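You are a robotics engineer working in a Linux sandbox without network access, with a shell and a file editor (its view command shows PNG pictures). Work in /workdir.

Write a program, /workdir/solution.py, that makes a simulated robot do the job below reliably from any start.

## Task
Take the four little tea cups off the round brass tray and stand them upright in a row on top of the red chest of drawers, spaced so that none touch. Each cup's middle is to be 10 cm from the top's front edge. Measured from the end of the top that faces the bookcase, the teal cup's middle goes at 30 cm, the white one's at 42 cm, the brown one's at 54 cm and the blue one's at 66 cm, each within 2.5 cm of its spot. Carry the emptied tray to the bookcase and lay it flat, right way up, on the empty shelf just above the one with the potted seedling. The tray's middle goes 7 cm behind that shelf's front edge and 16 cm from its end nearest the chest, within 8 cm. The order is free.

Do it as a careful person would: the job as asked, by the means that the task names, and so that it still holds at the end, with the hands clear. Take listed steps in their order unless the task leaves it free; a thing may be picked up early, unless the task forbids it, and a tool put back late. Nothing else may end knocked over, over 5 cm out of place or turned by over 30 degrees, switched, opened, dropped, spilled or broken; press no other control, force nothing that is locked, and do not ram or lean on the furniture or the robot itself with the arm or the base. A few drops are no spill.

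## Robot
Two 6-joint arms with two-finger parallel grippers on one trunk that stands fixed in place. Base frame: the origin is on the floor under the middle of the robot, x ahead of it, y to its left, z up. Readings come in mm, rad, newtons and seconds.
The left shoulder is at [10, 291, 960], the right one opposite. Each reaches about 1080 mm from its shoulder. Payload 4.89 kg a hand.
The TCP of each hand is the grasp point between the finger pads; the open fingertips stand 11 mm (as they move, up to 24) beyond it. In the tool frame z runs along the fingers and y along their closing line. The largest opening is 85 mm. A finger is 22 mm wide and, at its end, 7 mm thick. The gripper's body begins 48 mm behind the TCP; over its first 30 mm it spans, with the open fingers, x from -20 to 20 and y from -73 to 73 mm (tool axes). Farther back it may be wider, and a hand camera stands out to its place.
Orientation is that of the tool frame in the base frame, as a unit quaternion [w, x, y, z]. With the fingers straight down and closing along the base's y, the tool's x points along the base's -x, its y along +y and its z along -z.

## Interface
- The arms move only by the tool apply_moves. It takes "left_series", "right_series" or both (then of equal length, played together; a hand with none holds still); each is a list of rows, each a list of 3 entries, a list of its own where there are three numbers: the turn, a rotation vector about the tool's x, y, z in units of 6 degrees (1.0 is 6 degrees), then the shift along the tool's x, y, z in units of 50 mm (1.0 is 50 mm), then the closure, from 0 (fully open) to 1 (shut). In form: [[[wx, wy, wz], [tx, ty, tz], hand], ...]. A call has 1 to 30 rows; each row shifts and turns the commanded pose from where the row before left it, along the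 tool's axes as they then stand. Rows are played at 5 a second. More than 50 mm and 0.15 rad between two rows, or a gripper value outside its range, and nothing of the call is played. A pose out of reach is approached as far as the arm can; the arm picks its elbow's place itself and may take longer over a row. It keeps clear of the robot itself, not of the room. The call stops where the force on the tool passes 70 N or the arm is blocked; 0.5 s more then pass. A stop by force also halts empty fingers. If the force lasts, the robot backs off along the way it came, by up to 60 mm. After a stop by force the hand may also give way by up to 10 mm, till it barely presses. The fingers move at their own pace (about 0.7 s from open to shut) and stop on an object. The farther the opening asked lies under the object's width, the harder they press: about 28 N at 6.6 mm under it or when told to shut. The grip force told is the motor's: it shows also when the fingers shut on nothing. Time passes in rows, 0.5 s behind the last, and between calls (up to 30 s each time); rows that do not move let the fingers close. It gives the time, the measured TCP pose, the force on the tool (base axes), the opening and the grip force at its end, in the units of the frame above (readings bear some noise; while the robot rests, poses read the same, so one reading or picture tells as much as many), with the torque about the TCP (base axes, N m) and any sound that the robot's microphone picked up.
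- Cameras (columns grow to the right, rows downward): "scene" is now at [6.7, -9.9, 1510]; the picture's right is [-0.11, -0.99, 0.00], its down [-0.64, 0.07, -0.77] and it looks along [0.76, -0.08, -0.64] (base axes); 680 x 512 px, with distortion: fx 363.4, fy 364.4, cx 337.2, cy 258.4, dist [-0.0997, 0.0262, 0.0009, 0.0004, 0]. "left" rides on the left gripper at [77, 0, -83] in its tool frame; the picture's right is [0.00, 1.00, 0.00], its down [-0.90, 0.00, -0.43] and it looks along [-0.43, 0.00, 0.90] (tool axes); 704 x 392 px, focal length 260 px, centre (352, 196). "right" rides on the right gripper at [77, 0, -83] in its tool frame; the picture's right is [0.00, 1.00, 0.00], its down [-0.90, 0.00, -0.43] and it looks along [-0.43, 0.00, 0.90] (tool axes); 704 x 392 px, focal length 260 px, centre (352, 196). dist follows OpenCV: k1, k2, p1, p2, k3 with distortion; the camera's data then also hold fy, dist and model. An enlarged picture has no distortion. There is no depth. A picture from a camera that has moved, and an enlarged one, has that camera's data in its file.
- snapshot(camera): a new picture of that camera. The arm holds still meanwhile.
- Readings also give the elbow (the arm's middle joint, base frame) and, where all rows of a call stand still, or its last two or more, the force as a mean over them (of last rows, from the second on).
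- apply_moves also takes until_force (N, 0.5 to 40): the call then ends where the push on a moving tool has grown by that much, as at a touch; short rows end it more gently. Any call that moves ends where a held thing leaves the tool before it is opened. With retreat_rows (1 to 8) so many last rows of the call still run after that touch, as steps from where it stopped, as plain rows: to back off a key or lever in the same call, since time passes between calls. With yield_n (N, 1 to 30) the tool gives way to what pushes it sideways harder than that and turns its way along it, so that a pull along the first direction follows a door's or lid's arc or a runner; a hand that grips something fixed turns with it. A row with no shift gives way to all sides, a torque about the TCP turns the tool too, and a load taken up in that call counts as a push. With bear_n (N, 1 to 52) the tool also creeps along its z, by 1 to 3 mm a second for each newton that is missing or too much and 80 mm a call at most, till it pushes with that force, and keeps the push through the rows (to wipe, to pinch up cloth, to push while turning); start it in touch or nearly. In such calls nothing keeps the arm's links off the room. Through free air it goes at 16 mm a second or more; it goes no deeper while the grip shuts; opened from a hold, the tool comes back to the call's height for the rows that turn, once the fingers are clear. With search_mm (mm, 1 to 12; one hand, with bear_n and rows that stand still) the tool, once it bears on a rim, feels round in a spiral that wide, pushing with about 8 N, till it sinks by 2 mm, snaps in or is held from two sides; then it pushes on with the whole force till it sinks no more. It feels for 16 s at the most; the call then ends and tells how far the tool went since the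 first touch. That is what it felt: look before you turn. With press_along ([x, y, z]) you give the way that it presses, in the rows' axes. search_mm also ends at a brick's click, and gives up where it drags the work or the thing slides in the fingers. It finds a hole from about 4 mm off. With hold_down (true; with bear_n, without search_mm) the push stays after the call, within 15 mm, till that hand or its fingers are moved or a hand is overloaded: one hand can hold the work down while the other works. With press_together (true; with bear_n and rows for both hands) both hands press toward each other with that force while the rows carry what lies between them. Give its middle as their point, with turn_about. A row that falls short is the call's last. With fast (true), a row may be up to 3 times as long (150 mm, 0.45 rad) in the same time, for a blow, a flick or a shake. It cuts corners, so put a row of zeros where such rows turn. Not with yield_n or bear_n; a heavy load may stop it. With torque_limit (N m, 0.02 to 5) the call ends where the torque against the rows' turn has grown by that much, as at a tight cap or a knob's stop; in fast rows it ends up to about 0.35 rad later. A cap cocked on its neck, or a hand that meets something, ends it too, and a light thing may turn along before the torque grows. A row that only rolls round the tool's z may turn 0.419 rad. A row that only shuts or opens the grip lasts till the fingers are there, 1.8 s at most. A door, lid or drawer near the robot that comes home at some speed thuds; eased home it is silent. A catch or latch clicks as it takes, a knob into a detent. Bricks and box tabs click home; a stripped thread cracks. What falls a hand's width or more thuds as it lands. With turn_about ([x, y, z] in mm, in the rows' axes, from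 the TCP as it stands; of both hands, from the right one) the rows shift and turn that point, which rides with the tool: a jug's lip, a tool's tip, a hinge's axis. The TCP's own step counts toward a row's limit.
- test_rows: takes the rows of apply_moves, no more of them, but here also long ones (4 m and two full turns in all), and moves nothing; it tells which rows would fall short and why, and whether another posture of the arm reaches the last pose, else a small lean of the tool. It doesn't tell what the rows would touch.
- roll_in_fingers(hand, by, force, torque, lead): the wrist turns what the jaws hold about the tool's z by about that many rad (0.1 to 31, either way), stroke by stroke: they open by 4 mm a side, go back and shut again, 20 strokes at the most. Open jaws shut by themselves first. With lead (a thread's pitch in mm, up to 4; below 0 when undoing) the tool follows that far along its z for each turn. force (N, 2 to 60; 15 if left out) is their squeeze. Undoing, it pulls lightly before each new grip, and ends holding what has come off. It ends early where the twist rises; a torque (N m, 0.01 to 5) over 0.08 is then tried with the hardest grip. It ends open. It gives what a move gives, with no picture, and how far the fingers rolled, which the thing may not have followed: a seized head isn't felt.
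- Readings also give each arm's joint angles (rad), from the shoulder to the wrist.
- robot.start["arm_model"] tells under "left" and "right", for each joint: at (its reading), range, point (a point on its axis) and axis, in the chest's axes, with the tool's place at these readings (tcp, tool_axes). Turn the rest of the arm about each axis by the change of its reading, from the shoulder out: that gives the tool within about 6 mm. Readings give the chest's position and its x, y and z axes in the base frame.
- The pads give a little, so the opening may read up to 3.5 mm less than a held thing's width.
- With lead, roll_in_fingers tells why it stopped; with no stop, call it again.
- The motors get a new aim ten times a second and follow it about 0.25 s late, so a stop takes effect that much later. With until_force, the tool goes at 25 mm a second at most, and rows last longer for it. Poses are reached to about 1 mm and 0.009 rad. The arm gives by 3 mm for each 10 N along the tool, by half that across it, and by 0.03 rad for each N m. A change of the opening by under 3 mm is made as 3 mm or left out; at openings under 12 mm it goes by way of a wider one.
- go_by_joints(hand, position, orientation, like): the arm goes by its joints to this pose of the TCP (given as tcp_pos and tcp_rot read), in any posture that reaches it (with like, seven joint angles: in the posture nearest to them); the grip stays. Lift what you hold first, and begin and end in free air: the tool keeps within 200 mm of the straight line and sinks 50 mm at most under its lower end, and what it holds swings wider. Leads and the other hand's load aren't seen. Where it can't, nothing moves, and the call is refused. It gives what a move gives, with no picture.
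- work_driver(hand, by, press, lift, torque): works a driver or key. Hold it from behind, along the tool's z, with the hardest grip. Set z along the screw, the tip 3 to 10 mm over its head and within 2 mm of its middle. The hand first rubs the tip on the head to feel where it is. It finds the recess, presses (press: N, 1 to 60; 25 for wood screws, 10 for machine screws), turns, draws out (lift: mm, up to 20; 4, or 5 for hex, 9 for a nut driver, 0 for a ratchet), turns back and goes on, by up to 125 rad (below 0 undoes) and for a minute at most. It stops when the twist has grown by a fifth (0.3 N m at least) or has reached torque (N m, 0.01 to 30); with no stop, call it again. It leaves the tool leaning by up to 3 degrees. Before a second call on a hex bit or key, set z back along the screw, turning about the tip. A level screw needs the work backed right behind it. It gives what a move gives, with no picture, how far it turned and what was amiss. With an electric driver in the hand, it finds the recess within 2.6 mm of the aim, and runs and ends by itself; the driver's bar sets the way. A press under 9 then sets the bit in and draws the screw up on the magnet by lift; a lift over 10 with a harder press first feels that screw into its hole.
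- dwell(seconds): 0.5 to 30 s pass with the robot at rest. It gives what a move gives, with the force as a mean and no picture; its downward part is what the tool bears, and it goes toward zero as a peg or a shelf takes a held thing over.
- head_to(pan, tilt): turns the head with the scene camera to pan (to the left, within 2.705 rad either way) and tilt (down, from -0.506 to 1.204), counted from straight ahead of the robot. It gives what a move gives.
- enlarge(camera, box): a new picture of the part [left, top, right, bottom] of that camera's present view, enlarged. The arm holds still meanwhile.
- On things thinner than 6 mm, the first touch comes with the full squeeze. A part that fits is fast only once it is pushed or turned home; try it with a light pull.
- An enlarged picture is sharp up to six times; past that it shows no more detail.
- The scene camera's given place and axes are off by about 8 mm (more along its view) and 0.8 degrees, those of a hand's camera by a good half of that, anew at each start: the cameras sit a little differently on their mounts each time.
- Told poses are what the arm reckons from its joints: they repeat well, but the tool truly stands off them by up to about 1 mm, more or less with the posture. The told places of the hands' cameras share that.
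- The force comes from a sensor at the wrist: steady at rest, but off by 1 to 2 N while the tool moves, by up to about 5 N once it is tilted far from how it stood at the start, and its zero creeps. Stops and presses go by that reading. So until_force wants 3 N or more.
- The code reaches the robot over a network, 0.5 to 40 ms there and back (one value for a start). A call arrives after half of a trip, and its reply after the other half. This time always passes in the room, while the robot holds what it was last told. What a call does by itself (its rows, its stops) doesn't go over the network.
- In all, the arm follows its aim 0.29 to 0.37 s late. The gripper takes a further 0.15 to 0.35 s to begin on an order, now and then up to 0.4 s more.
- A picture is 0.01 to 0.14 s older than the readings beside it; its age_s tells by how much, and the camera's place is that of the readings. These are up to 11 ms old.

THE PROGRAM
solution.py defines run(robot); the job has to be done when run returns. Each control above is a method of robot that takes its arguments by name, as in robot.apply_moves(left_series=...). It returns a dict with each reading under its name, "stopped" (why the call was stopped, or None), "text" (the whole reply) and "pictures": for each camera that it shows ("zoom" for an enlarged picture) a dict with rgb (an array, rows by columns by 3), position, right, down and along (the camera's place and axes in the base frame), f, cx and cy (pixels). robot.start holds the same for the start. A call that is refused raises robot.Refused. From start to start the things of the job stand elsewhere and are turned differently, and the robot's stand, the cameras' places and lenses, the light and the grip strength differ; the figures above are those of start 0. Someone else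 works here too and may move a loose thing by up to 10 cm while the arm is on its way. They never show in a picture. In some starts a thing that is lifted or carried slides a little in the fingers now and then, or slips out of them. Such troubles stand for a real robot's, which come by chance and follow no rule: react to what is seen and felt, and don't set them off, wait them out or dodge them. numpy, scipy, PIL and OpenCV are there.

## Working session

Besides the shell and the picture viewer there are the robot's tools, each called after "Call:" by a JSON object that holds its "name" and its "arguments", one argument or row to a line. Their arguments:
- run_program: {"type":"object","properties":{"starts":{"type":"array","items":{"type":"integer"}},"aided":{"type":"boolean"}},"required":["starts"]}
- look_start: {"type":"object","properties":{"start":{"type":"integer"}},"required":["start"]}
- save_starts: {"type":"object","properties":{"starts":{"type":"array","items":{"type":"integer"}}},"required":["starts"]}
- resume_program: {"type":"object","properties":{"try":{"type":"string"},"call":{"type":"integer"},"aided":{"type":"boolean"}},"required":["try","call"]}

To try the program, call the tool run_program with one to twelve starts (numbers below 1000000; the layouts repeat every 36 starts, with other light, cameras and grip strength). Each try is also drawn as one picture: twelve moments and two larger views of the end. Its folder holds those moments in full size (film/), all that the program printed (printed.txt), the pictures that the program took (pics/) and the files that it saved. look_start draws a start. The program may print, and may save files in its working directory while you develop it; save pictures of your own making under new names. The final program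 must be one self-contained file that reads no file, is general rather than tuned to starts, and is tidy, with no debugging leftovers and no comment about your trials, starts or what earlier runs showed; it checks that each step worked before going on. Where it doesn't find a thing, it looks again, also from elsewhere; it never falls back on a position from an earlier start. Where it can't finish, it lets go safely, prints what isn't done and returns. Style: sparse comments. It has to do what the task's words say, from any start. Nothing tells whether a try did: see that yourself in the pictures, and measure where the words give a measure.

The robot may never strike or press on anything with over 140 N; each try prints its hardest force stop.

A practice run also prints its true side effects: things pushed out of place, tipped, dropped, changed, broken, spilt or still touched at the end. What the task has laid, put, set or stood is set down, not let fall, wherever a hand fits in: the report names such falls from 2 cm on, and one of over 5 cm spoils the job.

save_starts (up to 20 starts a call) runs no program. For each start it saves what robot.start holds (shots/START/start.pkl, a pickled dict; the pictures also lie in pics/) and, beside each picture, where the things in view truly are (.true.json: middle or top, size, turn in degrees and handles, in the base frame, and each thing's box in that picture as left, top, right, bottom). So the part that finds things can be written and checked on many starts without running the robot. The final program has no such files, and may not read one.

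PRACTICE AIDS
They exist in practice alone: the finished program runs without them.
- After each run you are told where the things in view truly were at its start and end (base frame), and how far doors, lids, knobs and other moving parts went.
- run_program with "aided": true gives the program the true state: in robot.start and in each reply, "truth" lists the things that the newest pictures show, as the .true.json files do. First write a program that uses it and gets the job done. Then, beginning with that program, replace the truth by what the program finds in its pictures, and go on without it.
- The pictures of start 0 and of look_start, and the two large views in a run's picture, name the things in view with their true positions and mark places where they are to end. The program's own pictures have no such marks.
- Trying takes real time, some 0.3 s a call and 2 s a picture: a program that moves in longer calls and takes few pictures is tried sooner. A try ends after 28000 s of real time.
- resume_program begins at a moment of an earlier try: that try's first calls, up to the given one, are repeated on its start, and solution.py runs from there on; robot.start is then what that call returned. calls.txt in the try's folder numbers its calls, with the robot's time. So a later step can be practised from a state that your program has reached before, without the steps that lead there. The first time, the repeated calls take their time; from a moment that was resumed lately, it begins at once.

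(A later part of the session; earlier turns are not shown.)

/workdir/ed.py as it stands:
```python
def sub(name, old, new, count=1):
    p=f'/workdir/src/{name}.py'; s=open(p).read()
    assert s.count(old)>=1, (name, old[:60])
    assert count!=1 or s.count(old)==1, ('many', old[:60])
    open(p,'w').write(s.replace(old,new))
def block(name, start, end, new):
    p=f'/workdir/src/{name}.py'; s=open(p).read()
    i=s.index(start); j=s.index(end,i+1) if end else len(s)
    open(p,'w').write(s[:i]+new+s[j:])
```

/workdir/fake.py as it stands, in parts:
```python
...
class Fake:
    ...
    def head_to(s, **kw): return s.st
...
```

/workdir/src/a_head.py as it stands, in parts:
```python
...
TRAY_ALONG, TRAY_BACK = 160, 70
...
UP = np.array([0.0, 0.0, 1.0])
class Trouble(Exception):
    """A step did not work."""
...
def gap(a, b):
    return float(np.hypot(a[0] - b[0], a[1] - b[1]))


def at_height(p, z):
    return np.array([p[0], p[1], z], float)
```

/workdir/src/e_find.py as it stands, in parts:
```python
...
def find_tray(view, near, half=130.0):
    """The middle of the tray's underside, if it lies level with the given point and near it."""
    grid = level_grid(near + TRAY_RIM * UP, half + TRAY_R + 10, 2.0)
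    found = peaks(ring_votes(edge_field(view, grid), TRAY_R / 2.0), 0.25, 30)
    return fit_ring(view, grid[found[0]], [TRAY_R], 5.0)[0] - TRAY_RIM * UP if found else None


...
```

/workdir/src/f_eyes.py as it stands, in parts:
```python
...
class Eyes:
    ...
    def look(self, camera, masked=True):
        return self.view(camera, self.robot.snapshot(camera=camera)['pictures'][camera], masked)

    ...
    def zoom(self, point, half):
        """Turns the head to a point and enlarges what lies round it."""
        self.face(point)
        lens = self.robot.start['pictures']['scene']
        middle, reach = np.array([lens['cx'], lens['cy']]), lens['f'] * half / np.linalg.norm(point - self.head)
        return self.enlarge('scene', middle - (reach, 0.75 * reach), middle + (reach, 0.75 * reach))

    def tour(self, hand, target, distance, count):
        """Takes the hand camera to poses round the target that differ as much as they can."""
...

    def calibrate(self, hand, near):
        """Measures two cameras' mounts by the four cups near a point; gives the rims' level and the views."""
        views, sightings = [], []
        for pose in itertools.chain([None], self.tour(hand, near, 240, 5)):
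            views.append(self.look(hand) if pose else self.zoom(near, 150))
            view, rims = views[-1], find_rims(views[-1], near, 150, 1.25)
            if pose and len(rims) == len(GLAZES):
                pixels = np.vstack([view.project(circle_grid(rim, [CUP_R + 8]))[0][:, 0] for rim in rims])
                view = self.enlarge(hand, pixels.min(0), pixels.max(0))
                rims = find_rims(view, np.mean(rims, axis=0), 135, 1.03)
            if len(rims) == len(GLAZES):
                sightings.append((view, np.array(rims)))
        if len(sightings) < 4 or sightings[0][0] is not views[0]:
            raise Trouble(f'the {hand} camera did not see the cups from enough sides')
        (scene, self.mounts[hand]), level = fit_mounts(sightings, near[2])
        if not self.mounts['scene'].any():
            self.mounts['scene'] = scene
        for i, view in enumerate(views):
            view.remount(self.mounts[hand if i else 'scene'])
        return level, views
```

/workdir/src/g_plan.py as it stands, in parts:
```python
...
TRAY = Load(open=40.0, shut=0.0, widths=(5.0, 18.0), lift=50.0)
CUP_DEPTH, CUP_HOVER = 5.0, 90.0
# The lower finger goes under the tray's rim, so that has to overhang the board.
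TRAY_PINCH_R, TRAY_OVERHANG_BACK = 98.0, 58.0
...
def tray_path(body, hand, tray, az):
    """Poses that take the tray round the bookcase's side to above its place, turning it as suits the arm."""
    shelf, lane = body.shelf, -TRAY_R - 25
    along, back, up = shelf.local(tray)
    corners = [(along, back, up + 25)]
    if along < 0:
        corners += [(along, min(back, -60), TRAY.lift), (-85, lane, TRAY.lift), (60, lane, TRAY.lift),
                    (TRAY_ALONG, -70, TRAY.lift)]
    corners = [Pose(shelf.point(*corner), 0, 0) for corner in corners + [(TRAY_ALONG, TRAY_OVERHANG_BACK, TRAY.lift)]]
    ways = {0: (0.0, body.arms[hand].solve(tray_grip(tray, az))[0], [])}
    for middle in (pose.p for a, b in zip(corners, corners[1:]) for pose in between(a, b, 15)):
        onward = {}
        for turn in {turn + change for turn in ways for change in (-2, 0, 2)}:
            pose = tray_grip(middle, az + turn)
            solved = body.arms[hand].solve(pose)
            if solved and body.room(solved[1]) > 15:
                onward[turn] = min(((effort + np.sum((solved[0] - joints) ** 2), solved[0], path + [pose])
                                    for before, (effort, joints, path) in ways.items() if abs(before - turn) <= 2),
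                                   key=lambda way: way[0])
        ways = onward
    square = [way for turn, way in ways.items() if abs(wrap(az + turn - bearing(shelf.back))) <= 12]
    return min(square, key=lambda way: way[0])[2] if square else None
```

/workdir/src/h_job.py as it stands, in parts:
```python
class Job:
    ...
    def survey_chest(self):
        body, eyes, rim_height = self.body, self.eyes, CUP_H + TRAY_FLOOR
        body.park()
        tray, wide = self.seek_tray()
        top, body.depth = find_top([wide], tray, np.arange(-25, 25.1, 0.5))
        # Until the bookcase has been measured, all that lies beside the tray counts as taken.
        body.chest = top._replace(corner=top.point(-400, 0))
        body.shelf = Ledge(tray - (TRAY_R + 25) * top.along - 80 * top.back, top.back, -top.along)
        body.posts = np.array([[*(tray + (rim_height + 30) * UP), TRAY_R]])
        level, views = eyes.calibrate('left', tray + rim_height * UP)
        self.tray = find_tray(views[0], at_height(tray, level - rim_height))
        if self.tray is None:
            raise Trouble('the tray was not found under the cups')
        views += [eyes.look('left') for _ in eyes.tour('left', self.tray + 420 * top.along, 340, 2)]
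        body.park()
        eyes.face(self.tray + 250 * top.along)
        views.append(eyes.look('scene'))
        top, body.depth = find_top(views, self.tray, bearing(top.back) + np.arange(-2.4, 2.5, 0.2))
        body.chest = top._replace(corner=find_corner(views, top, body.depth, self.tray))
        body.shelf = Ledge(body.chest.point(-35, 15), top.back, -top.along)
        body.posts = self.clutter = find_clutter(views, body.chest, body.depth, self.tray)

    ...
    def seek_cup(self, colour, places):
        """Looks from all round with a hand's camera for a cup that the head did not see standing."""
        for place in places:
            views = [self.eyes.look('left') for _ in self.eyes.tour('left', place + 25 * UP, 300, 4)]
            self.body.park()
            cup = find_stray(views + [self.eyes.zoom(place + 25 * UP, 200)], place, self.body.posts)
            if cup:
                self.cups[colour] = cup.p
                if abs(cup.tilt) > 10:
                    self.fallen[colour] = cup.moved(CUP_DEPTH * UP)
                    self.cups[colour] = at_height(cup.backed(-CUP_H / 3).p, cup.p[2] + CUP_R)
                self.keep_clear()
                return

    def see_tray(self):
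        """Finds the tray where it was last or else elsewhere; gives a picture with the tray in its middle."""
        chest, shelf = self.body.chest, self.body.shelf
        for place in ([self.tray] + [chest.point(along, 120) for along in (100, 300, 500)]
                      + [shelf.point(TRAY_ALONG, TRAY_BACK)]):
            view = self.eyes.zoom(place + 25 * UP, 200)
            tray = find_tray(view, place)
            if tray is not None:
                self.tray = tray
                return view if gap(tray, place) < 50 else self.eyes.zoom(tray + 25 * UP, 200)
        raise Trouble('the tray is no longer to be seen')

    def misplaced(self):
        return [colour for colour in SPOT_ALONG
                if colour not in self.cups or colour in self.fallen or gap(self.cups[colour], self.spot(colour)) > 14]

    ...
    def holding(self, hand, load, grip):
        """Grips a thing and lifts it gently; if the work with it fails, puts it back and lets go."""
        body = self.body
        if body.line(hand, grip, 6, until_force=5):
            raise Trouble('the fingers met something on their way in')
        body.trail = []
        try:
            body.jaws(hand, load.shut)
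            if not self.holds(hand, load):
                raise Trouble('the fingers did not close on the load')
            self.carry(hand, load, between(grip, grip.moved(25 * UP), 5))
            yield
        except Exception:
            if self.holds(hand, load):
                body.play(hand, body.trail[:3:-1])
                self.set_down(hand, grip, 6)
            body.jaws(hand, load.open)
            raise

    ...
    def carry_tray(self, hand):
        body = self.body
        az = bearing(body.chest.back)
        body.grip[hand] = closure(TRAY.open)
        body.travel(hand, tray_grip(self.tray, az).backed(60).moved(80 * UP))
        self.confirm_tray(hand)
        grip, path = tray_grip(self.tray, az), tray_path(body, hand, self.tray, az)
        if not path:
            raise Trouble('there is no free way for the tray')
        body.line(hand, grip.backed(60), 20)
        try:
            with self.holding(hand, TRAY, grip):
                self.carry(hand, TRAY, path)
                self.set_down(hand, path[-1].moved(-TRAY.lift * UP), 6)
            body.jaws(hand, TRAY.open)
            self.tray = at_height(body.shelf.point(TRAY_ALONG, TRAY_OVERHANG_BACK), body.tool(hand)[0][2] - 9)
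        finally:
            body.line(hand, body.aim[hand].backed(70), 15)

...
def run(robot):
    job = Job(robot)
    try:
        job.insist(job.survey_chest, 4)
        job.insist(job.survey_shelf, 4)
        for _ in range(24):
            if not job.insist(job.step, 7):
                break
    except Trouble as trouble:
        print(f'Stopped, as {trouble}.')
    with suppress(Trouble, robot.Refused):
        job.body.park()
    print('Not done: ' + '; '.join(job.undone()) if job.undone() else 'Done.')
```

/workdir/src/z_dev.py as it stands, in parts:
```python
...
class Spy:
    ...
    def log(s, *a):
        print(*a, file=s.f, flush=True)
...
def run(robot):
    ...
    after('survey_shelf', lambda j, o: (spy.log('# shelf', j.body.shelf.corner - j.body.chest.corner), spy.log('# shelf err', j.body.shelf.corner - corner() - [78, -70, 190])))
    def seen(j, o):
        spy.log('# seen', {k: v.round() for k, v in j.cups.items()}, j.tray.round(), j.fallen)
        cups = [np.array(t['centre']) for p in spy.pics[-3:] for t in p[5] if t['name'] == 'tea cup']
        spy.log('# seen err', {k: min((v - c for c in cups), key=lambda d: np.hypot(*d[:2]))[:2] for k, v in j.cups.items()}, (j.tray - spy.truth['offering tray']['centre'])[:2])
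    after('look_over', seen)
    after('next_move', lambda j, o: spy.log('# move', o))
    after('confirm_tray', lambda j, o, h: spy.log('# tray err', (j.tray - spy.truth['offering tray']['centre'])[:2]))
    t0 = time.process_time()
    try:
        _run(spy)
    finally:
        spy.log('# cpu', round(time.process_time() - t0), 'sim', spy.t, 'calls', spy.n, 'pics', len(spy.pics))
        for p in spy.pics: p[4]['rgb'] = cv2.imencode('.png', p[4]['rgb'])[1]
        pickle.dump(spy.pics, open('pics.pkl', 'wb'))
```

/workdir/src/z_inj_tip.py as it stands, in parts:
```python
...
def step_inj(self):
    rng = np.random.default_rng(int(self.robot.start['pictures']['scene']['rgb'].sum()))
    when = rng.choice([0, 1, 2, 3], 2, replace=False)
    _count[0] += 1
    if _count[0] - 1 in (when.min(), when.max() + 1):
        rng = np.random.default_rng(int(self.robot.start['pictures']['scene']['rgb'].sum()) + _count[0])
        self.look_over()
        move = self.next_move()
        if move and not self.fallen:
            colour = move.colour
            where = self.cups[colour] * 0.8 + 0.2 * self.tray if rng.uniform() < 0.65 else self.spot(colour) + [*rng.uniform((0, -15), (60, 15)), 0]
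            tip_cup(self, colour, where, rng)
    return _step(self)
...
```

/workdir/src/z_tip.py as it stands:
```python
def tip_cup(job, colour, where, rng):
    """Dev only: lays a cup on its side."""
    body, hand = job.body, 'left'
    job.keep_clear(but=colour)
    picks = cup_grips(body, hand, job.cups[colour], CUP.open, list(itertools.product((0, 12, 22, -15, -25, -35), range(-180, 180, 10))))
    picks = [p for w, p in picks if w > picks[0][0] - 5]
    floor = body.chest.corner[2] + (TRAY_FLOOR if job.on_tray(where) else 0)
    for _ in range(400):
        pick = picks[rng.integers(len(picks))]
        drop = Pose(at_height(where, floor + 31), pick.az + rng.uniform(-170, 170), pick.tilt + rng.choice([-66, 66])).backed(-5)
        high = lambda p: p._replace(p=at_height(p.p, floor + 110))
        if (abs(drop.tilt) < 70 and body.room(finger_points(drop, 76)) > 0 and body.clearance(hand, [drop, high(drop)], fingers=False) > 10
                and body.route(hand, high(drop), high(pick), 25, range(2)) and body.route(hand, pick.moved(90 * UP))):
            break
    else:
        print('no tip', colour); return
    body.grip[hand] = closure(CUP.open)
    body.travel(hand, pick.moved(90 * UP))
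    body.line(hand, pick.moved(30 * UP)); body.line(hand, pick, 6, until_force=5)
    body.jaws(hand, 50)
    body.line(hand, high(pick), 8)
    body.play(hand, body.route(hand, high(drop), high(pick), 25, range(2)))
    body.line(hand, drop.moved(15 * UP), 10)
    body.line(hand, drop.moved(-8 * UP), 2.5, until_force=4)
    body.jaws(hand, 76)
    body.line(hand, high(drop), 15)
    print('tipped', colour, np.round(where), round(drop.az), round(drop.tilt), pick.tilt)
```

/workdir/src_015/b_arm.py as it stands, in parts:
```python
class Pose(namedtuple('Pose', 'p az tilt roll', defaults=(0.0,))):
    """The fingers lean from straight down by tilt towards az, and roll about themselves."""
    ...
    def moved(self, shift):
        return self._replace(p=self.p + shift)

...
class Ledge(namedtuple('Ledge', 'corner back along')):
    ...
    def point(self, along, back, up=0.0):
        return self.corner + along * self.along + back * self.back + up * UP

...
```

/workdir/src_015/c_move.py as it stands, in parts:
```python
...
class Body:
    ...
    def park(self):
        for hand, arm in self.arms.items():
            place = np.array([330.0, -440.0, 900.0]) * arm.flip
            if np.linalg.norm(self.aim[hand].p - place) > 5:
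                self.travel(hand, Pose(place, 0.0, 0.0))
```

View /workdir/runs/018_start12/film.png

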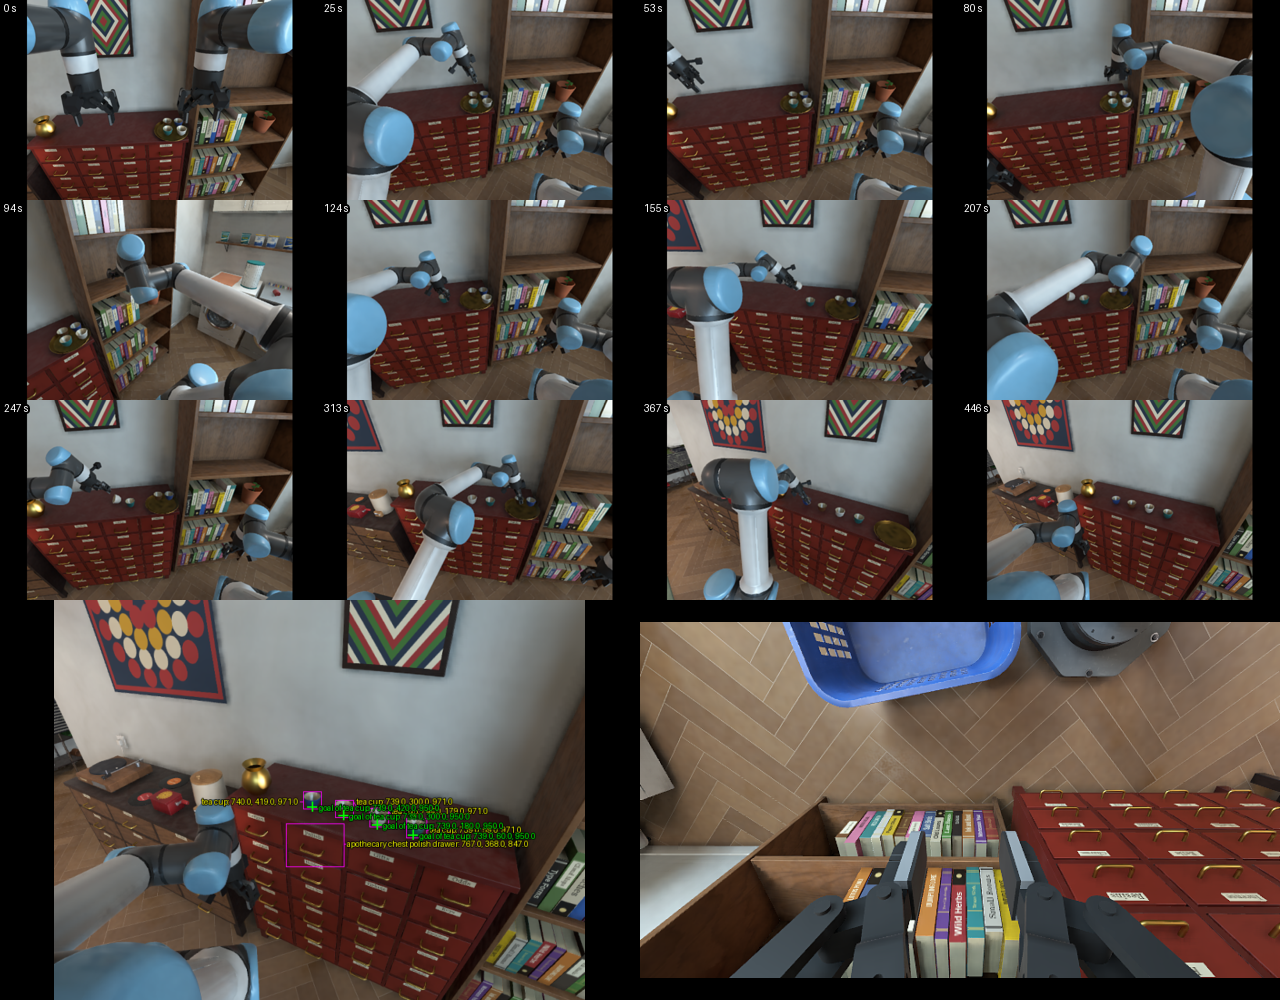

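```bash
cd /workdir && cat > t32.py <<'EOF'
import re,glob,ast,numpy as np
for f in sorted(glob.glob('runs/01[2356]_start*/dev.txt')):
    last=None;lastwho=None
    for l in open(f):
        m=re.match(r"(\d+) ([\d.]+) (snapshot|enlarge) (\w+) (\[.*?\]) (\[.*\])$",l.strip())
        if not m:
            if 'jaws' in l: last=None
            continue
        th=ast.literal_eval(m[6])
        if len(th)!=5: continue
        cur=np.array([t[1] for t in th],float)
        if last is not None:
            for i,t in enumerate(th):
                d=np.linalg.norm(last-cur[i],axis=1).min()
                if d>20 and cur[i][2]<980 :
                    tray=[x[1] for x in th if x[0]=='ray'][0]
                    print(f[5:-8],m[2],m[5],t[0],cur[i],'from tray',round(np.hypot(*(cur[i]-tray)[:2])),'since',lastwho)
        last=cur;lastwho=m[2]
EOF
python3 t32.py | cut -c1-170
```

```text
012_start6 267.0 ['see_tray', 'zoom', 'enlarge'] ray [ 748. -142.  959.] from tray 0 since 254.1
013_start17 149.6 ['move_cup', 'aim_at_cup', 'look'] cup [697. -82. 976.] from tray 39 since 148.4
013_start18 271.9 ['see_tray', 'zoom', 'enlarge'] ray [ 724. -131.  959.] from tray 0 since 258.6
013_start18 294.6 ['see_tray', 'zoom', 'enlarge'] ray [ 646. -131.  959.] from tray 0 since 279.1
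013_start19 273.3 ['see_tray', 'zoom', 'enlarge'] ray [ 645. -192.  959.] from tray 0 since 260.0
013_start20 184.6 ['move_cup', 'aim_at_cup', 'look'] cup [818. -29. 971.] from tray 177 since 178.6
013_start21 148.1 ['move_cup', 'aim_at_cup', 'look'] cup [ 668. -130.  976.] from tray 28 since 142.1
013_start24 271.0 ['see_tray', 'zoom', 'enlarge'] ray [ 719. -107.  959.] from tray 0 since 257.6
013_start24 293.4 ['see_tray', 'zoom', 'enlarge'] ray [ 639. -106.  959.] from tray 0 since 278.1
013_start25 272.1 ['see_tray', 'zoom', 'enlarge'] ray [ 648. -131.  959.] from tray 0 since 259.0
013_start27 183.8 ['move_cup', 'aim_at_cup', 'look'] cup [665. -21. 976.] from tray 37 since 182.6
013_start27 290.2 ['see_tray', 'zoom', 'enlarge'] ray [640. -56. 959.] from tray 0 since 276.4
013_start28 252.4 ['see_tray', 'zoom', 'enlarge'] ray [693. -78. 959.] from tray 0 since 239.2
015_start23 280.9 ['see_tray', 'zoom', 'enlarge'] ray [ 648. -100.  959.] from tray 0 since 267.4
015_start30 260.9 ['see_tray', 'zoom', 'enlarge'] ray [648. -46. 959.] from tray 0 since 247.1
015_start31 274.8 ['see_tray', 'zoom', 'enlarge'] ray [644. -97. 959.] from tray 0 since 260.6
015_start32 295.2 ['see_tray', 'zoom', 'enlarge'] ray [ 691. -201.  959.] from tray 0 since 282.4
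015_start33 232.7 ['move_cup', 'aim_at_cup', 'look'] cup [ 793. -157.  976.] from tray 22 since 226.0
015_start33 295.9 ['see_tray', 'zoom', 'enlarge'] ray [ 748. -154.  959.] from tray 0 since 282.8
015_start34 263.4 ['see_tray', 'zoom', 'enlarge'] ray [ 699. -249.  959.] from tray 0 since 250.4
015_start35 306.2 ['see_tray', 'zoom', 'enlarge'] ray [ 697. -188.  959.] from tray 0 since 292.7
016_start1 302.6 ['see_tray', 'zoom', 'enlarge'] ray [ 647. -183.  959.] from tray 0 since 289.5
016_start13 263.8 ['see_tray', 'zoom', 'enlarge'] ray [ 697. -246.  959.] from tray 0 since 250.5
016_start14 202.5 ['move_cup', 'aim_at_cup', 'look'] cup [ 747. -266.  976.] from tray 16 since 201.4
016_start14 209.3 ['see_tray', 'zoom', 'enlarge'] cup [ 726. -271.  976.] from tray 18 since 202.5
016_start14 263.5 ['see_tray', 'zoom', 'enlarge'] ray [ 696. -255.  959.] from tray 0 since 250.3
016_start3 281.4 ['see_tray', 'zoom', 'enlarge'] ray [ 646. -159.  959.] from tray 0 since 268.2
```

```bash
cd /workdir && python3 - <<'EOF'
from ed import *
sub('f_eyes','''    def calibrate(self''','''    def look_round(self, hand, target, distance, count):
        views = [self.look(hand) for _ in self.tour(hand, target, distance, count)]
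        self.body.park()
        return views

    def calibrate(self''')
sub('h_job','''        views += [eyes.look('left') for _ in eyes.tour('left', self.tray + 420 * top.along, 340, 2)]
        body.park()
''','''        views += eyes.look_round('left', self.tray + 420 * top.along, 340, 2)
''')
sub('h_job','''            views = [self.eyes.look('left') for _ in self.eyes.tour('left', place + 25 * UP, 300, 4)]
            self.body.park()
''','''            views = self.eyes.look_round('left', place + 25 * UP, 300, 4)
''')
block('h_job','    def see_tray','    def misplaced','''    def see_tray(self):
        """Finds the tray where it was last or else elsewhere; gives a picture with the tray in its middle."""
        chest, shelf, eyes = self.body.chest, self.body.shelf, self.eyes
        places = [self.tray, *(chest.point(along, 120) for along in (100, 300, 500)),
                  shelf.point(TRAY_ALONG, TRAY_BACK)]
        for by_head, place in itertools.product((True, False), places):
            for view in [eyes.zoom(place + 25 * UP, 200)] if by_head else eyes.look_round('right', place, 320, 2):
                tray = find_tray(view, place)
                if tray is not None:
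                    self.tray = tray
                    return view if by_head and gap(tray, place) < 50 else eyes.zoom(tray + 25 * UP, 200)
        raise Trouble('the tray is no longer to be seen')

''')
sub('h_job','''            with self.holding(hand, TRAY, grip):
''','''            with self.holding(hand, TRAY, grip):
                held = find_tray(self.eyes.zoom(self.tray, 200), self.tray + LIFT_OFF * UP)
                if held is not None and gap(held, self.tray) > 25:
                    raise Trouble('the tray sits askew in the fingers')
''')
sub('h_job','grip.moved(25 * UP), 5))','grip.moved(LIFT_OFF * UP), 5))')
sub('g_plan','(along, back, up + 25)]','(along, back, up + LIFT_OFF)]')
sub('g_plan','CUP_DEPTH, CUP_HOVER = 5.0, 90.0\n','LIFT_OFF, CUP_DEPTH, CUP_HOVER = 25.0, 5.0, 90.0\n')
sub('h_job','''        job.body.park()
    print(''','''        job.body.park()
        robot.head_to(pan=0.0, tilt=0.6)
    print(''')
sub('z_dev',"    t0 = time.process_time()\n","""    ft = find_tray
    def ft2(view, near, *a):
        out = ft(view, near, *a)
        if traceback.extract_stack()[-2].name == 'carry_tray': spy.log('# held', None if out is None else out - near)
        return out
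    globals()['find_tray'] = ft2
    t0 = time.process_time()
""")
s=open('src/z_tip.py').read()
s=s.replace("drop = Pose(at_height(where, floor + 31),","drop = Pose(at_height(where, floor + 31 + (0 if _ < 60 else 12 if _ < 200 else 30)),").replace("drop.moved(-8 * UP)","drop.moved(-2 * UP)")
open('src/z_tip.py','w').write(s)
s=open('src/z_inj_tip.py').read()
s=s.replace("rng.uniform() < 0.65","True").replace("* 0.8 + 0.2 *","* 0.95 + 0.05 *").replace("in (when.min(), when.max() + 1)","in (when[0] % 2, 3)")
open('src/z_inj_tip.py','w').write(s)
EOF
sh mk.sh a_head.py b_arm.py c_move.py d_view.py e_find.py f_eyes.py g_plan.py h_job.py z_dev.py z_tip.py z_inj_tip.py && python3 -c "import ast;ast.parse(open('solution.py').read())"
```

```text
(no output)
```

Call:
{"name": "run_program", "arguments": {
  "starts": [17,18,19,20,22,24],
  "aided": true
}}

```text
start 17: the program ran to its end; ended at 1201 s after 593 calls; force stops 0; side effects: cup tipped; cup doesn't lie flat; picture: runs/019_start17/film.png
truly, at the start (base frame, mm): tea cup middle [646.0, -76.0, 976.0], turned 90.0 degrees; apothecary chest top top [817.0, 250.0, 950.0], turned -90.0 degrees; tea cup middle [655.0, -150.0, 976.0], turned 90.0 degrees; tea cup middle [730.0, -55.0, 976.0], turned 90.0 degrees; tea cup middle [740.0, -140.0, 976.0], turned 90.0 degrees; offering tray middle [707.0, -120.0, 959.0], turned 90.0 degrees; bookcase fourth shelf top [842.0, -690.0, 1140.0], turned -90.0 degrees
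truly, at the end (base frame, mm): tea cup middle [737.0, 420.0, 971.0], turned 88.0 degrees; apothecary chest top top [817.0, 250.0, 950.0], turned -90.0 degrees; tea cup middle [736.0, 299.0, 971.0], turned -33.0 degrees; tea cup middle [734.0, 182.0, 971.0], turned 67.0 degrees; tea cup middle [756.0, 29.0, 975.0], turned 44.0 degrees; offering tray middle [707.0, -120.0, 959.0], turned 90.0 degrees; bookcase fourth shelf top [842.0, -690.0, 1140.0], turned -90.0 degrees; apothecary chest polish drawer middle [767.0, 368.0, 847.0], slid to 0.0 (shut 0.0, open 230.0)
truly, parts that move: apothecary chest polish drawer slides from 0 (shut) to 230 (open) mm: 0 at the start, 0 to 0 on the way, 0 at the end; apothecary chest odds drawer slides from 0 (shut) to 230 (open) mm: 0 at the start, 0 to 0 on the way, 0 at the end; apothecary chest gifts drawer slides from 0 (shut) to 230 (open) mm: 0 at the start, 0 to 0 on the way, 0 at the end; apothecary chest keys drawer slides from 0 (shut) to 230 (open) mm: 0 at the start, 0 to 0 on the way, 0 at the end; apothecary chest tickets drawer slides from 0 (shut) to 230 (open) mm: 0 at the start, 0 to 0 on the way, 0 at the end; apothecary chest letters drawer slides from 0 (shut) to 230 (open) mm: 0 at the start, 0 to 0 on the way, 0 at the end; apothecary chest resins drawer slides from 0 (shut) to 230 (open) mm: 0 at the start, 0 to 0 on the way, 0 at the end; apothecary chest incense drawer slides from 0 (shut) to 230 (open) mm: 0 at the start, 0 to 0 on the way, 0 at the end
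tipped white [730. -59. 996.] 93 -66 0
Trying again, as the blue cup slid down in the fingers.
tipped brown [ 658. -148.  996.] 40 51 -15
Trying again, as the load slid out of the fingers.
Trying again, as the teal cup or its neighbour is not where it was.
Trying again, as the load slid out of the fingers.
Trying again, as no way to go on was found.
Trying again, as no way to go on was found.
Trying again, as no way to go on was found.
Trying again, as no way to go on was found.
Stopped, as no way to go on was found.
Not done: the teal cup is not on its spot; the tray is not on its shelf

start 18: the program ran to its end; ended at 518 s after 290 calls; force stops 0; side effects: none; picture: runs/019_start18/film.png
truly, at the start (base frame, mm): tea cup middle [596.0, -76.0, 976.0], turned 90.0 degrees; apothecary chest top top [767.0, 250.0, 950.0], turned -90.0 degrees; tea cup middle [605.0, -150.0, 976.0], turned 90.0 degrees; tea cup middle [680.0, -55.0, 976.0], turned 90.0 degrees; tea cup middle [690.0, -140.0, 976.0], turned 90.0 degrees; offering tray middle [657.0, -120.0, 959.0], turned 90.0 degrees; bookcase fourth shelf top [792.0, -690.0, 1140.0], turned -90.0 degrees
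truly, at the end (base frame, mm): tea cup middle [688.0, 418.0, 971.0], turned 89.0 degrees; apothecary chest top top [767.0, 250.0, 950.0], turned -90.0 degrees; tea cup middle [688.0, 298.0, 971.0], turned 80.0 degrees; tea cup middle [685.0, 183.0, 971.0], turned 147.0 degrees; tea cup middle [687.0, 59.0, 971.0], turned 58.0 degrees; offering tray middle [723.0, -469.0, 1149.0], turned 76.0 degrees; bookcase fourth shelf top [792.0, -690.0, 1140.0], turned -90.0 degrees; apothecary chest polish drawer middle [717.0, 368.0, 847.0], slid to 0.0 (shut 0.0, open 230.0); brass water pot middle [675.0, 660.0, 1011.0], turned 90.0 degrees; apothecary chest letters drawer middle [716.0, 604.0, 847.0], slid to 0.0 (shut 0.0, open 230.0); book middle [765.0, -414.0, 910.0], turned 0.0 degrees; book middle [766.0, -495.0, 904.0], turned 0.0 degrees; apothecary chest holders drawer middle [717.0, 368.0, 708.0], slid to 0.0 (shut 0.0, open 230.0); book middle [769.0, -372.0, 920.0], turned 0.0 degrees
truly, parts that move: apothecary chest polish drawer slides from 0 (shut) to 230 (open) mm: 0 at the start, 0 to 0 on the way, 0 at the end; apothecary chest letters drawer slides from 0 (shut) to 230 (open) mm: 0 at the start, 0 to 0 on the way, 0 at the end; apothecary chest holders drawer slides from 0 (shut) to 230 (open) mm: 0 at the start, 0 to 0 on the way, 0 at the end; apothecary chest odds drawer slides from 0 (shut) to 230 (open) mm: 0 at the start, 0 to 0 on the way, 0 at the end; apothecary chest gifts drawer slides from 0 (shut) to 230 (open) mm: 0 at the start, 0 to 0 on the way, 0 at the end; apothecary chest keys drawer slides from 0 (shut) to 230 (open) mm: 0 at the start, 0 to 0 on the way, 0 at the end; apothecary chest tickets drawer slides from 0 (shut) to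 230 (open) mm: 0 at the start, 0 to 0 on the way, 0 at the end; apothecary chest resins drawer slides from 0 (shut) to 230 (open) mm: 0 at the start, 0 to 0 on the way, 0 at the end
tipped white [679. -58. 995.] 104 -44 22
Trying again, as the load slid out of the fingers.
tipped white [687. -83. 995.] 71 -54 12
Done.

start 19: the program ran to its end; ended at 577 s after 316 calls; force stops 0; side effects: none; picture: runs/019_start19/film.png
truly, at the start (base frame, mm): tea cup middle [613.0, -238.0, 976.0], turned 166.0 degrees; apothecary chest top top [767.0, 200.0, 950.0], turned -90.0 degrees; tea cup middle [687.0, -248.0, 976.0], turned 166.0 degrees; tea cup middle [613.0, -152.0, 976.0], turned 166.0 degrees; tea cup middle [698.0, -163.0, 976.0], turned 166.0 degrees; offering tray middle [670.0, -190.0, 959.0], turned 166.0 degrees; bookcase fourth shelf top [792.0, -740.0, 1140.0], turned -90.0 degrees
truly, at the end (base frame, mm): tea cup middle [687.0, 368.0, 971.0], turned 157.0 degrees; apothecary chest top top [767.0, 200.0, 950.0], turned -90.0 degrees; tea cup middle [687.0, 248.0, 971.0], turned -164.0 degrees; tea cup middle [689.0, 128.0, 971.0], turned 158.0 degrees; tea cup middle [686.0, 7.0, 971.0], turned 166.0 degrees; offering tray middle [724.0, -520.0, 1149.0], turned 158.0 degrees; bookcase fourth shelf top [792.0, -740.0, 1140.0], turned -90.0 degrees; apothecary chest letters drawer middle [717.0, 554.0, 847.0], slid to 0.0 (shut 0.0, open 230.0); apothecary chest polish drawer middle [717.0, 318.0, 847.0], slid to 0.0 (shut 0.0, open 230.0); book middle [765.0, -464.0, 910.0], turned 0.0 degrees; book middle [769.0, -422.0, 920.0], turned 0.0 degrees; apothecary chest cones drawer middle [717.0, 554.0, 708.0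], slid to 0.0 (shut 0.0, open 230.0); apothecary chest holders drawer middle [717.0, 318.0, 708.0], slid to 0.0 (shut 0.0, open 230.0); book middle [766.0, -545.0, 904.0], turned 0.0 degrees; book middle [776.0, -383.0, 901.0], turned 0.0 degrees
truly, parts that move: apothecary chest letters drawer slides from 0 (shut) to 230 (open) mm: 0 at the start, 0 to 0 on the way, 0 at the end; apothecary chest polish drawer slides from 0 (shut) to 230 (open) mm: 0 at the start, 0 to 0 on the way, 0 at the end; apothecary chest cones drawer slides from 0 (shut) to 230 (open) mm: 0 at the start, 0 to 0 on the way, 0 at the end; apothecary chest holders drawer slides from 0 (shut) to 230 (open) mm: 0 at the start, 0 to 0 on the way, 0 at the end; apothecary chest odds drawer slides from 0 (shut) to 230 (open) mm: 0 at the start, 0 to 0 on the way, 0 at the end; apothecary chest gifts drawer slides from 0 (shut) to 230 (open) mm: 0 at the start, 0 to 0 on the way, 0 at the end; apothecary chest keys drawer slides from 0 (shut) to 230 (open) mm: 0 at the start, 0 to 0 on the way, 0 at the end; apothecary chest tickets drawer slides from 0 (shut) to 230 (open) mm: 0 at the start, 0 to 0 on the way, 0 at the end
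tipped white [ 616. -153.  995.] -36 41 -25
tipped white [776. 281. 990.] 63 -44 22
Done.

start 20: the program ran to its end; ended at 440 s after 276 calls; force stops 0; side effects: none; picture: runs/019_start20/film.png
truly, at the start (base frame, mm): tea cup middle [766.0, -118.0, 976.0], turned -9.0 degrees; apothecary chest top top [817.0, 200.0, 950.0], turned -90.0 degrees; tea cup middle [692.0, -115.0, 976.0], turned -9.0 degrees; tea cup middle [774.0, -204.0, 976.0], turned -9.0 degrees; tea cup middle [688.0, -200.0, 976.0], turned -9.0 degrees; offering tray middle [713.0, -171.0, 959.0], turned -9.0 degrees
truly, at the end (base frame, mm): tea cup middle [740.0, 367.0, 971.0], turned -9.0 degrees; apothecary chest top top [817.0, 200.0, 950.0], turned -90.0 degrees; tea cup middle [739.0, 248.0, 971.0], turned -10.0 degrees; tea cup middle [738.0, 126.0, 971.0], turned -9.0 degrees; tea cup middle [737.0, 7.0, 971.0], turned -8.0 degrees; offering tray middle [775.0, -522.0, 1149.0], turned -21.0 degrees; bookcase fourth shelf top [842.0, -740.0, 1140.0], turned -90.0 degrees
truly, parts that move: apothecary chest odds drawer slides from 0 (shut) to 230 (open) mm: 0 at the start, 0 to 0 on the way, 0 at the end; apothecary chest gifts drawer slides from 0 (shut) to 230 (open) mm: 0 at the start, 0 to 0 on the way, 0 at the end; apothecary chest keys drawer slides from 0 (shut) to 230 (open) mm: 0 at the start, 0 to 0 on the way, 0 at the end; apothecary chest tickets drawer slides from 0 (shut) to 230 (open) mm: 0 at the start, 0 to 0 on the way, 0 at the end; apothecary chest polish drawer slides from 0 (shut) to 230 (open) mm: 0 at the start, 0 to 0 on the way, 0 at the end; apothecary chest letters drawer slides from 0 (shut) to 230 (open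) mm: 0 at the start, 0 to 0 on the way, 0 at the end; apothecary chest resins drawer slides from 0 (shut) to 230 (open) mm: 0 at the start, 0 to 0 on the way, 0 at the end; apothecary chest incense drawer slides from 0 (shut) to 230 (open) mm: 0 at the start, 0 to 0 on the way, 0 at the end
no tip teal
no tip white
Trying again, as the tray sits askew in the fingers.
Trying again, as the tray sits askew in the fingers.
Trying again, as the tray sits askew in the fingers.
Done.

start 22: the program ran to its end; ended at 503 s after 276 calls; force stops 0; side effects: none; picture: runs/019_start22/film.png
truly, at the start (base frame, mm): tea cup middle [615.0, 22.0, 976.0], turned 87.0 degrees; apothecary chest top top [767.0, 350.0, 950.0], turned -90.0 degrees; tea cup middle [620.0, -53.0, 976.0], turned 87.0 degrees; tea cup middle [699.0, 39.0, 976.0], turned 87.0 degrees; tea cup middle [706.0, -46.0, 976.0], turned 87.0 degrees; offering tray middle [674.0, -25.0, 959.0], turned 88.0 degrees; bookcase fourth shelf top [792.0, -590.0, 1140.0], turned -90.0 degrees
truly, at the end (base frame, mm): tea cup middle [689.0, 521.0, 971.0], turned -158.0 degrees; apothecary chest top top [767.0, 350.0, 950.0], turned -90.0 degrees; tea cup middle [685.0, 399.0, 971.0], turned 88.0 degrees; tea cup middle [687.0, 280.0, 971.0], turned 87.0 degrees; tea cup middle [690.0, 159.0, 971.0], turned 167.0 degrees; offering tray middle [722.0, -366.0, 1149.0], turned 75.0 degrees; bookcase fourth shelf top [792.0, -590.0, 1140.0], turned -90.0 degrees; apothecary chest polish drawer middle [717.0, 468.0, 847.0], slid to 0.0 (shut 0.0, open 230.0); apothecary chest holders drawer middle [717.0, 468.0, 708.0], slid to 0.0 (shut 0.0, open 230.0); book middle [766.0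, -395.0, 904.0], turned 0.0 degrees; apothecary chest gifts drawer middle [717.0, 232.0, 847.0], slid to 0.0 (shut 0.0, open 230.0); book middle [768.0, -478.0, 896.0], turned 0.0 degrees; book middle [763.0, -517.0, 923.0], turned 0.0 degrees
truly, parts that move: apothecary chest polish drawer slides from 0 (shut) to 230 (open) mm: 0 at the start, 0 to 0 on the way, 0 at the end; apothecary chest holders drawer slides from 0 (shut) to 230 (open) mm: 0 at the start, 0 to 0 on the way, 0 at the end; apothecary chest gifts drawer slides from 0 (shut) to 230 (open) mm: 0 at the start, 0 to 0 on the way, 0 at the end; apothecary chest odds drawer slides from 0 (shut) to 230 (open) mm: 0 at the start, 0 to 0 on the way, 0 at the end; apothecary chest keys drawer slides from 0 (shut) to 230 (open) mm: 0 at the start, 0 to 0 on the way, 0 at the end; apothecary chest tickets drawer slides from 0 (shut) to 230 (open) mm: 0 at the start, 0 to 0 on the way, 0 at the end; apothecary chest letters drawer slides from 0 (shut) to 230 (open) mm: 0 at the start, 0 to 0 on the way, 0 at the end; apothecary chest resins drawer slides from 0 (shut) to 230 (open) mm: 0 at the start, 0 to 0 on the way, 0 at the end
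tipped teal [704. -45. 995.] 245 51 -15
tipped blue [617.  19. 995.] -300 -54 12
Trying again, as the tray sits askew in the fingers.
Done.

start 24: the program ran to its end; ended at 481 s after 266 calls; force stops 0; side effects: none; picture: runs/019_start24/film.png
truly, at the start (base frame, mm): tea cup middle [596.0, -76.0, 976.0], turned 90.0 degrees; apothecary chest top top [767.0, 250.0, 950.0], turned -90.0 degrees; tea cup middle [605.0, -150.0, 976.0], turned 90.0 degrees; tea cup middle [680.0, -55.0, 976.0], turned 90.0 degrees; tea cup middle [690.0, -140.0, 976.0], turned 90.0 degrees; offering tray middle [657.0, -120.0, 959.0], turned 90.0 degrees
truly, at the end (base frame, mm): tea cup middle [683.0, 416.0, 971.0], turned 67.0 degrees; apothecary chest top top [767.0, 250.0, 950.0], turned -90.0 degrees; tea cup middle [686.0, 297.0, 971.0], turned 133.0 degrees; tea cup middle [683.0, 179.0, 971.0], turned 89.0 degrees; tea cup middle [683.0, 58.0, 971.0], turned 70.0 degrees; offering tray middle [727.0, -471.0, 1149.0], turned 78.0 degrees; bookcase fourth shelf top [792.0, -690.0, 1140.0], turned -90.0 degrees; apothecary chest polish drawer middle [717.0, 368.0, 847.0], slid to 0.0 (shut 0.0, open 230.0); apothecary chest letters drawer middle [717.0, 604.0, 847.0], slid to 0.0 (shut 0.0, open 230.0); book middle [764.0, -415.0, 910.0], turned 0.0 degrees; apothecary chest holders drawer middle [717.0, 368.0, 708.0], slid to 0.0 (shut 0.0, open 230.0); book middle [766.0, -495.0, 904.0], turned 0.0 degrees; book middle [768.0, -373.0, 920.0], turned 0.0 degrees
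truly, parts that move: apothecary chest polish drawer slides from 0 (shut) to 230 (open) mm: 0 at the start, 0 to 0 on the way, 0 at the end; apothecary chest letters drawer slides from 0 (shut) to 230 (open) mm: 0 at the start, 0 to 0 on the way, 0 at the end; apothecary chest holders drawer slides from 0 (shut) to 230 (open) mm: 0 at the start, 0 to 0 on the way, 0 at the end; apothecary chest odds drawer slides from 0 (shut) to 230 (open) mm: 0 at the start, 0 to 0 on the way, 0 at the end; apothecary chest gifts drawer slides from 0 (shut) to 230 (open) mm: 0 at the start, 0 to 0 on the way, 0 at the end; apothecary chest keys drawer slides from 0 (shut) to 230 (open) mm: 0 at the start, 0 to 0 on the way, 0 at the end; apothecary chest tickets drawer slides from 0 (shut) to 230 (open) mm: 0 at the start, 0 to 0 on the way, 0 at the end; apothecary chest resins drawer slides from 0 (shut) to 230 (open) mm: 0 at the start, 0 to 0 on the way, 0 at the end
tipped blue [598. -78. 995.] -121 -44 22
Trying again, as the brown cup or its neighbour is not where it was.
tipped brown [634. -85. 995.] 129 -54 12
Done.
```

```bash
cd /workdir && grep -H "^# held" runs/019_start*/dev.txt | cut -c10-; n=$(grep -n "^# move Move(colour='teal'" runs/019_start17/dev.txt | head -1 | cut -d: -f1); sed -n "$((n-2)),\$p" runs/019_start17/dev.txt | grep -vE "park|seen err|'tour', 'travel'|zoom" | sed -E "s/stopped in row ([0-9]+) \(left hand\): (.{20}).*/STOP \1 \2/; s/np.float64//g; s/, \('ray.*//; s/ T \[[^]]*\]//; s/([0-9]\.[0-9])[0-9]+/\1/g; s/^# seen \{.*\] \{/# fallen {/; s/'step_inj', //; s/array//g" | head -48 | cut -c1-235
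```

```text
start18/dev.txt:# held [-2.  -1.1  0. ]
start19/dev.txt:# held [ 6.2 -1.   0. ]
start20/dev.txt:# held [30.2 -1.2  0. ]
start20/dev.txt:# held [32.  -5.7  0. ]
start20/dev.txt:# held [32.4 -2.5  0. ]
start20/dev.txt:# held [ 0.4 -2.7  0. ]
start22/dev.txt:# held [29.6 -2.7  0. ]
start22/dev.txt:# held [-1.2 -3.4  0. ]
start24/dev.txt:# held [-1.3 -1.2  0. ]
# fallen {}
# move Move(colour='teal', hand='left', pick=Pose(p=([ 740.3, -141.3,  993.3]), az=-60, tilt=12, roll=0.0), drop=Pose(p=([736.2,  59. , 988.3]), az=-50, tilt=12, roll=0.0))
237 421.3 left 19 ['move_cup', 'travel'] [739.8, -141.8, 1083.6] F [0.6, 0.3, 0.2] w 76.3 0.0  
238 422.2 left 1 ['move_cup', 'aim_at_cup', 'line'] [740.1, -140.1, 1084.0] F [0.9, 0.4, 0.4] w 76.3 0.1  
239 422.2 snapshot left ['move_cup', 'aim_at_cup', 'look'] [('cup', [737, 420, 971], 0), ('cup', [736, 299, 971], 0), ('cup', [734, 182, 971], 0), ('cup', [724, -80, 976], 0)
240 423.2 left 1 ['move_cup', 'line'] [739.9, -141.7, 1073.4] F [0.8, 0.6, 0.7] w 76.3 0.0  
# fallen {}
# move Move(colour='teal', hand='left', pick=Pose(p=([722.7, -81.7, 993.3]), az=-120, tilt=12, roll=0.0), drop=Pose(p=([734.9,  59. , 988.3]), az=-130, tilt=12, roll=0.0))
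248 436.9 left 19 ['move_cup', 'travel'] [727.2, -79.8, 1079.6] F [0.0, -0.1, 0.7] w 76.3 0.0  
249 437.8 left 1 ['move_cup', 'aim_at_cup', 'line'] [723.0, -81.7, 1082.6] F [1.2, -0.1, -0.1] w 76.3 0.0  
250 437.8 snapshot left ['move_cup', 'aim_at_cup', 'look'] [('cup', [737, 420, 971], 0), ('cup', [736, 299, 971], 0), ('cup', [734, 182, 971], 0), ('cup', [724, -80, 976], 0)
251 439.1 left 2 ['move_cup', 'aim_at_cup', 'line'] [723.9, -81.4, 1033.9] F [0.5, -0.6, 0.5] w 76.3 0.0  
252 439.1 snapshot left ['move_cup', 'aim_at_cup', 'look'] [('cup', [737, 420, 971], 0), ('cup', [736, 299, 971], 0), ('cup', [734, 182, 971], 0), ('cup', [724, -80, 976], 0)
253 440.1 left 1 ['move_cup', 'line'] [723.4, -80.4, 1023.4] F [1.3, -0.3, 0.0] w 76.3 0.0  
254 442.0 left 5 ['move_cup', 'holding', 'line'] [724.0, -81.7, 993.1] F [0.8, 0.1, 0.2] w 76.3 0.0  
255 443.9 left 1 ['move_cup', 'holding', 'jaws'] [723.9, -81.6, 993.4] F [1.0, -0.3, 2.5] w 58.9 42.2  
256 445.6 left 5 ['move_cup', 'holding', 'carry'] [723.7, -81.3, 1017.3] F [0.5, -0.3, -1.1] w 58.9 42.0  
257 447.3 left 5 ['move_cup', 'carry'] [723.6, -81.2, 1053.2] F [1.0, -0.3, -1.0] w 58.9 41.6  
258 447.3 snapshot left ['move_cup', 'look'] [('cup', [737, 420, 971], 0), ('cup', [736, 299, 971], 0), ('cup', [734, 182, 971], 0), ('cup', [724, -80, 1036], 0)
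259 449.6 left 6 ['move_cup', 'carry'] [734.0, 58.8, 1049.0] F [0.5, -0.8, 0.2] w 50.5 0.1 STOP 6 the held thing left 
260 450.7 left 1 ['move_cup', 'holding', 'jaws'] [734.0, 58.8, 1048.9] F [0.5, -0.6, 0.0] w 76.3 0.0  
261 451.8 left 2 ['move_cup', 'line'] [734.0, 58.8, 1073.6] F [0.6, -0.1, -0.3] w 76.3 0.0  
274 470.2 snapshot left ['seek_cup', 'look_round', 'look'] [('cup', [737, 420, 971], 0), ('cup', [736, 299, 971], 0), ('cup', [734, 182, 971], 0), ('cup', [756, 29, 975], 63)
276 475.2 snapshot left ['seek_cup', 'look_round', 'look'] [('cup', [737, 420, 971], 0), ('cup', [736, 299, 971], 0), ('cup', [734, 182, 971], 0), ('cup', [756, 29, 975], 63)
278 478.2 snapshot left ['seek_cup', 'look_round', 'look'] [('cup', [737, 420, 971], 0), ('cup', [736, 299, 971], 0), ('cup', [734, 182, 971], 0), ('cup', [756, 29, 975], 63)
280 482.8 snapshot left ['seek_cup', 'look_round', 'look'] [('cup', [737, 420, 971], 0), ('cup', [736, 299, 971], 0), ('cup', [734, 182, 971], 0), ('cup', [756, 29, 975], 63)
285 498.3 snapshot left ['seek_cup', 'look_round', 'look'] [('cup', [737, 420, 971], 0), ('cup', [736, 299, 971], 0), ('cup', [734, 182, 971], 0), ('cup', [756, 29, 975], 63)
287 503.4 snapshot left ['seek_cup', 'look_round', 'look'] [('cup', [737, 420, 971], 0), ('cup', [736, 299, 971], 0), ('cup', [734, 182, 971], 0), ('cup', [756, 29, 975], 63)
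289 506.5 snapshot left ['seek_cup', 'look_round', 'look'] [('cup', [737, 420, 971], 0), ('cup', [736, 299, 971], 0), ('cup', [734, 182, 971], 0), ('cup', [756, 29, 975], 63)
291 511.6 snapshot left ['seek_cup', 'look_round', 'look'] [('cup', [737, 420, 971], 0), ('cup', [736, 299, 971], 0), ('cup', [734, 182, 971], 0), ('cup', [756, 29, 975], 63)
296 525.9 snapshot left ['seek_cup', 'look_round', 'look'] [('cup', [737, 420, 971], 0), ('cup', [736, 299, 971], 0), ('cup', [734, 182, 971], 0), ('cup', [756, 29, 975], 63)
298 532.1 snapshot left ['seek_cup', 'look_round', 'look'] [('cup', [737, 420, 971], 0), ('cup', [736, 299, 971], 0), ('cup', [734, 182, 971], 0), ('cup', [756, 29, 975], 63)
300 536.6 snapshot left ['seek_cup', 'look_round', 'look'] [('cup', [737, 420, 971], 0), ('cup', [736, 299, 971], 0), ('cup', [734, 182, 971], 0), ('cup', [756, 29, 975], 63)
302 539.5 snapshot left ['seek_cup', 'look_round', 'look'] [('cup', [737, 420, 971], 0), ('cup', [736, 299, 971], 0), ('cup', [734, 182, 971], 0), ('cup', [756, 29, 975], 63)
307 556.6 snapshot left ['seek_cup', 'look_round', 'look'] [('cup', [737, 420, 971], 0), ('cup', [736, 299, 971], 0), ('cup', [734, 182, 971], 0), ('cup', [756, 29, 975], 63)
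309 559.5 snapshot left ['seek_cup', 'look_round', 'look'] [('cup', [737, 420, 971], 0), ('cup', [736, 299, 971], 0), ('cup', [734, 182, 971], 0), ('cup', [756, 29, 975], 63)
311 564.2 snapshot left ['seek_cup', 'look_round', 'look'] [('cup', [737, 420, 971], 0), ('cup', [736, 299, 971], 0), ('cup', [734, 182, 971], 0), ('cup', [756, 29, 975], 63)
313 568.8 snapshot left ['seek_cup', 'look_round', 'look'] [('cup', [737, 420, 971], 0), ('cup', [736, 299, 971], 0), ('cup', [734, 182, 971], 0), ('cup', [756, 29, 975], 63)
318 581.7 snapshot left ['seek_cup', 'look_round', 'look'] [('cup', [737, 420, 971], 0), ('cup', [736, 299, 971], 0), ('cup', [734, 182, 971], 0), ('cup', [756, 29, 975], 63)
320 586.2 snapshot left ['seek_cup', 'look_round', 'look'] [('cup', [737, 420, 971], 0), ('cup', [736, 299, 971], 0), ('cup', [734, 182, 971], 0), ('cup', [756, 29, 975], 63)
322 591.5 snapshot left ['seek_cup', 'look_round', 'look'] [('cup', [737, 420, 971], 0), ('cup', [736, 299, 971], 0), ('cup', [734, 182, 971], 0), ('cup', [756, 29, 975], 63)
324 594.9 snapshot left ['seek_cup', 'look_round', 'look'] [('cup', [737, 420, 971], 0), ('cup', [736, 299, 971], 0), ('cup', [734, 182, 971], 0), ('cup', [756, 29, 975], 63)
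# fallen {}
# move None
340 620.5 snapshot left ['seek_cup', 'look_round', 'look'] [('cup', [737, 420, 971], 0), ('cup', [736, 299, 971], 0), ('cup', [734, 182, 971], 0), ('cup', [756, 29, 975], 63)
342 625.4 snapshot left ['seek_cup', 'look_round', 'look'] [('cup', [737, 420, 971], 0), ('cup', [736, 299, 971], 0), ('cup', [734, 182, 971], 0), ('cup', [756, 29, 975], 63)
344 628.3 snapshot left ['seek_cup', 'look_round', 'look'] [('cup', [737, 420, 971], 0), ('cup', [736, 299, 971], 0), ('cup', [734, 182, 971], 0), ('cup', [756, 29, 975], 63)
346 632.9 snapshot left ['seek_cup', 'look_round', 'look'] [('cup', [737, 420, 971], 0), ('cup', [736, 299, 971], 0), ('cup', [734, 182, 971], 0), ('cup', [756, 29, 975], 63)
```

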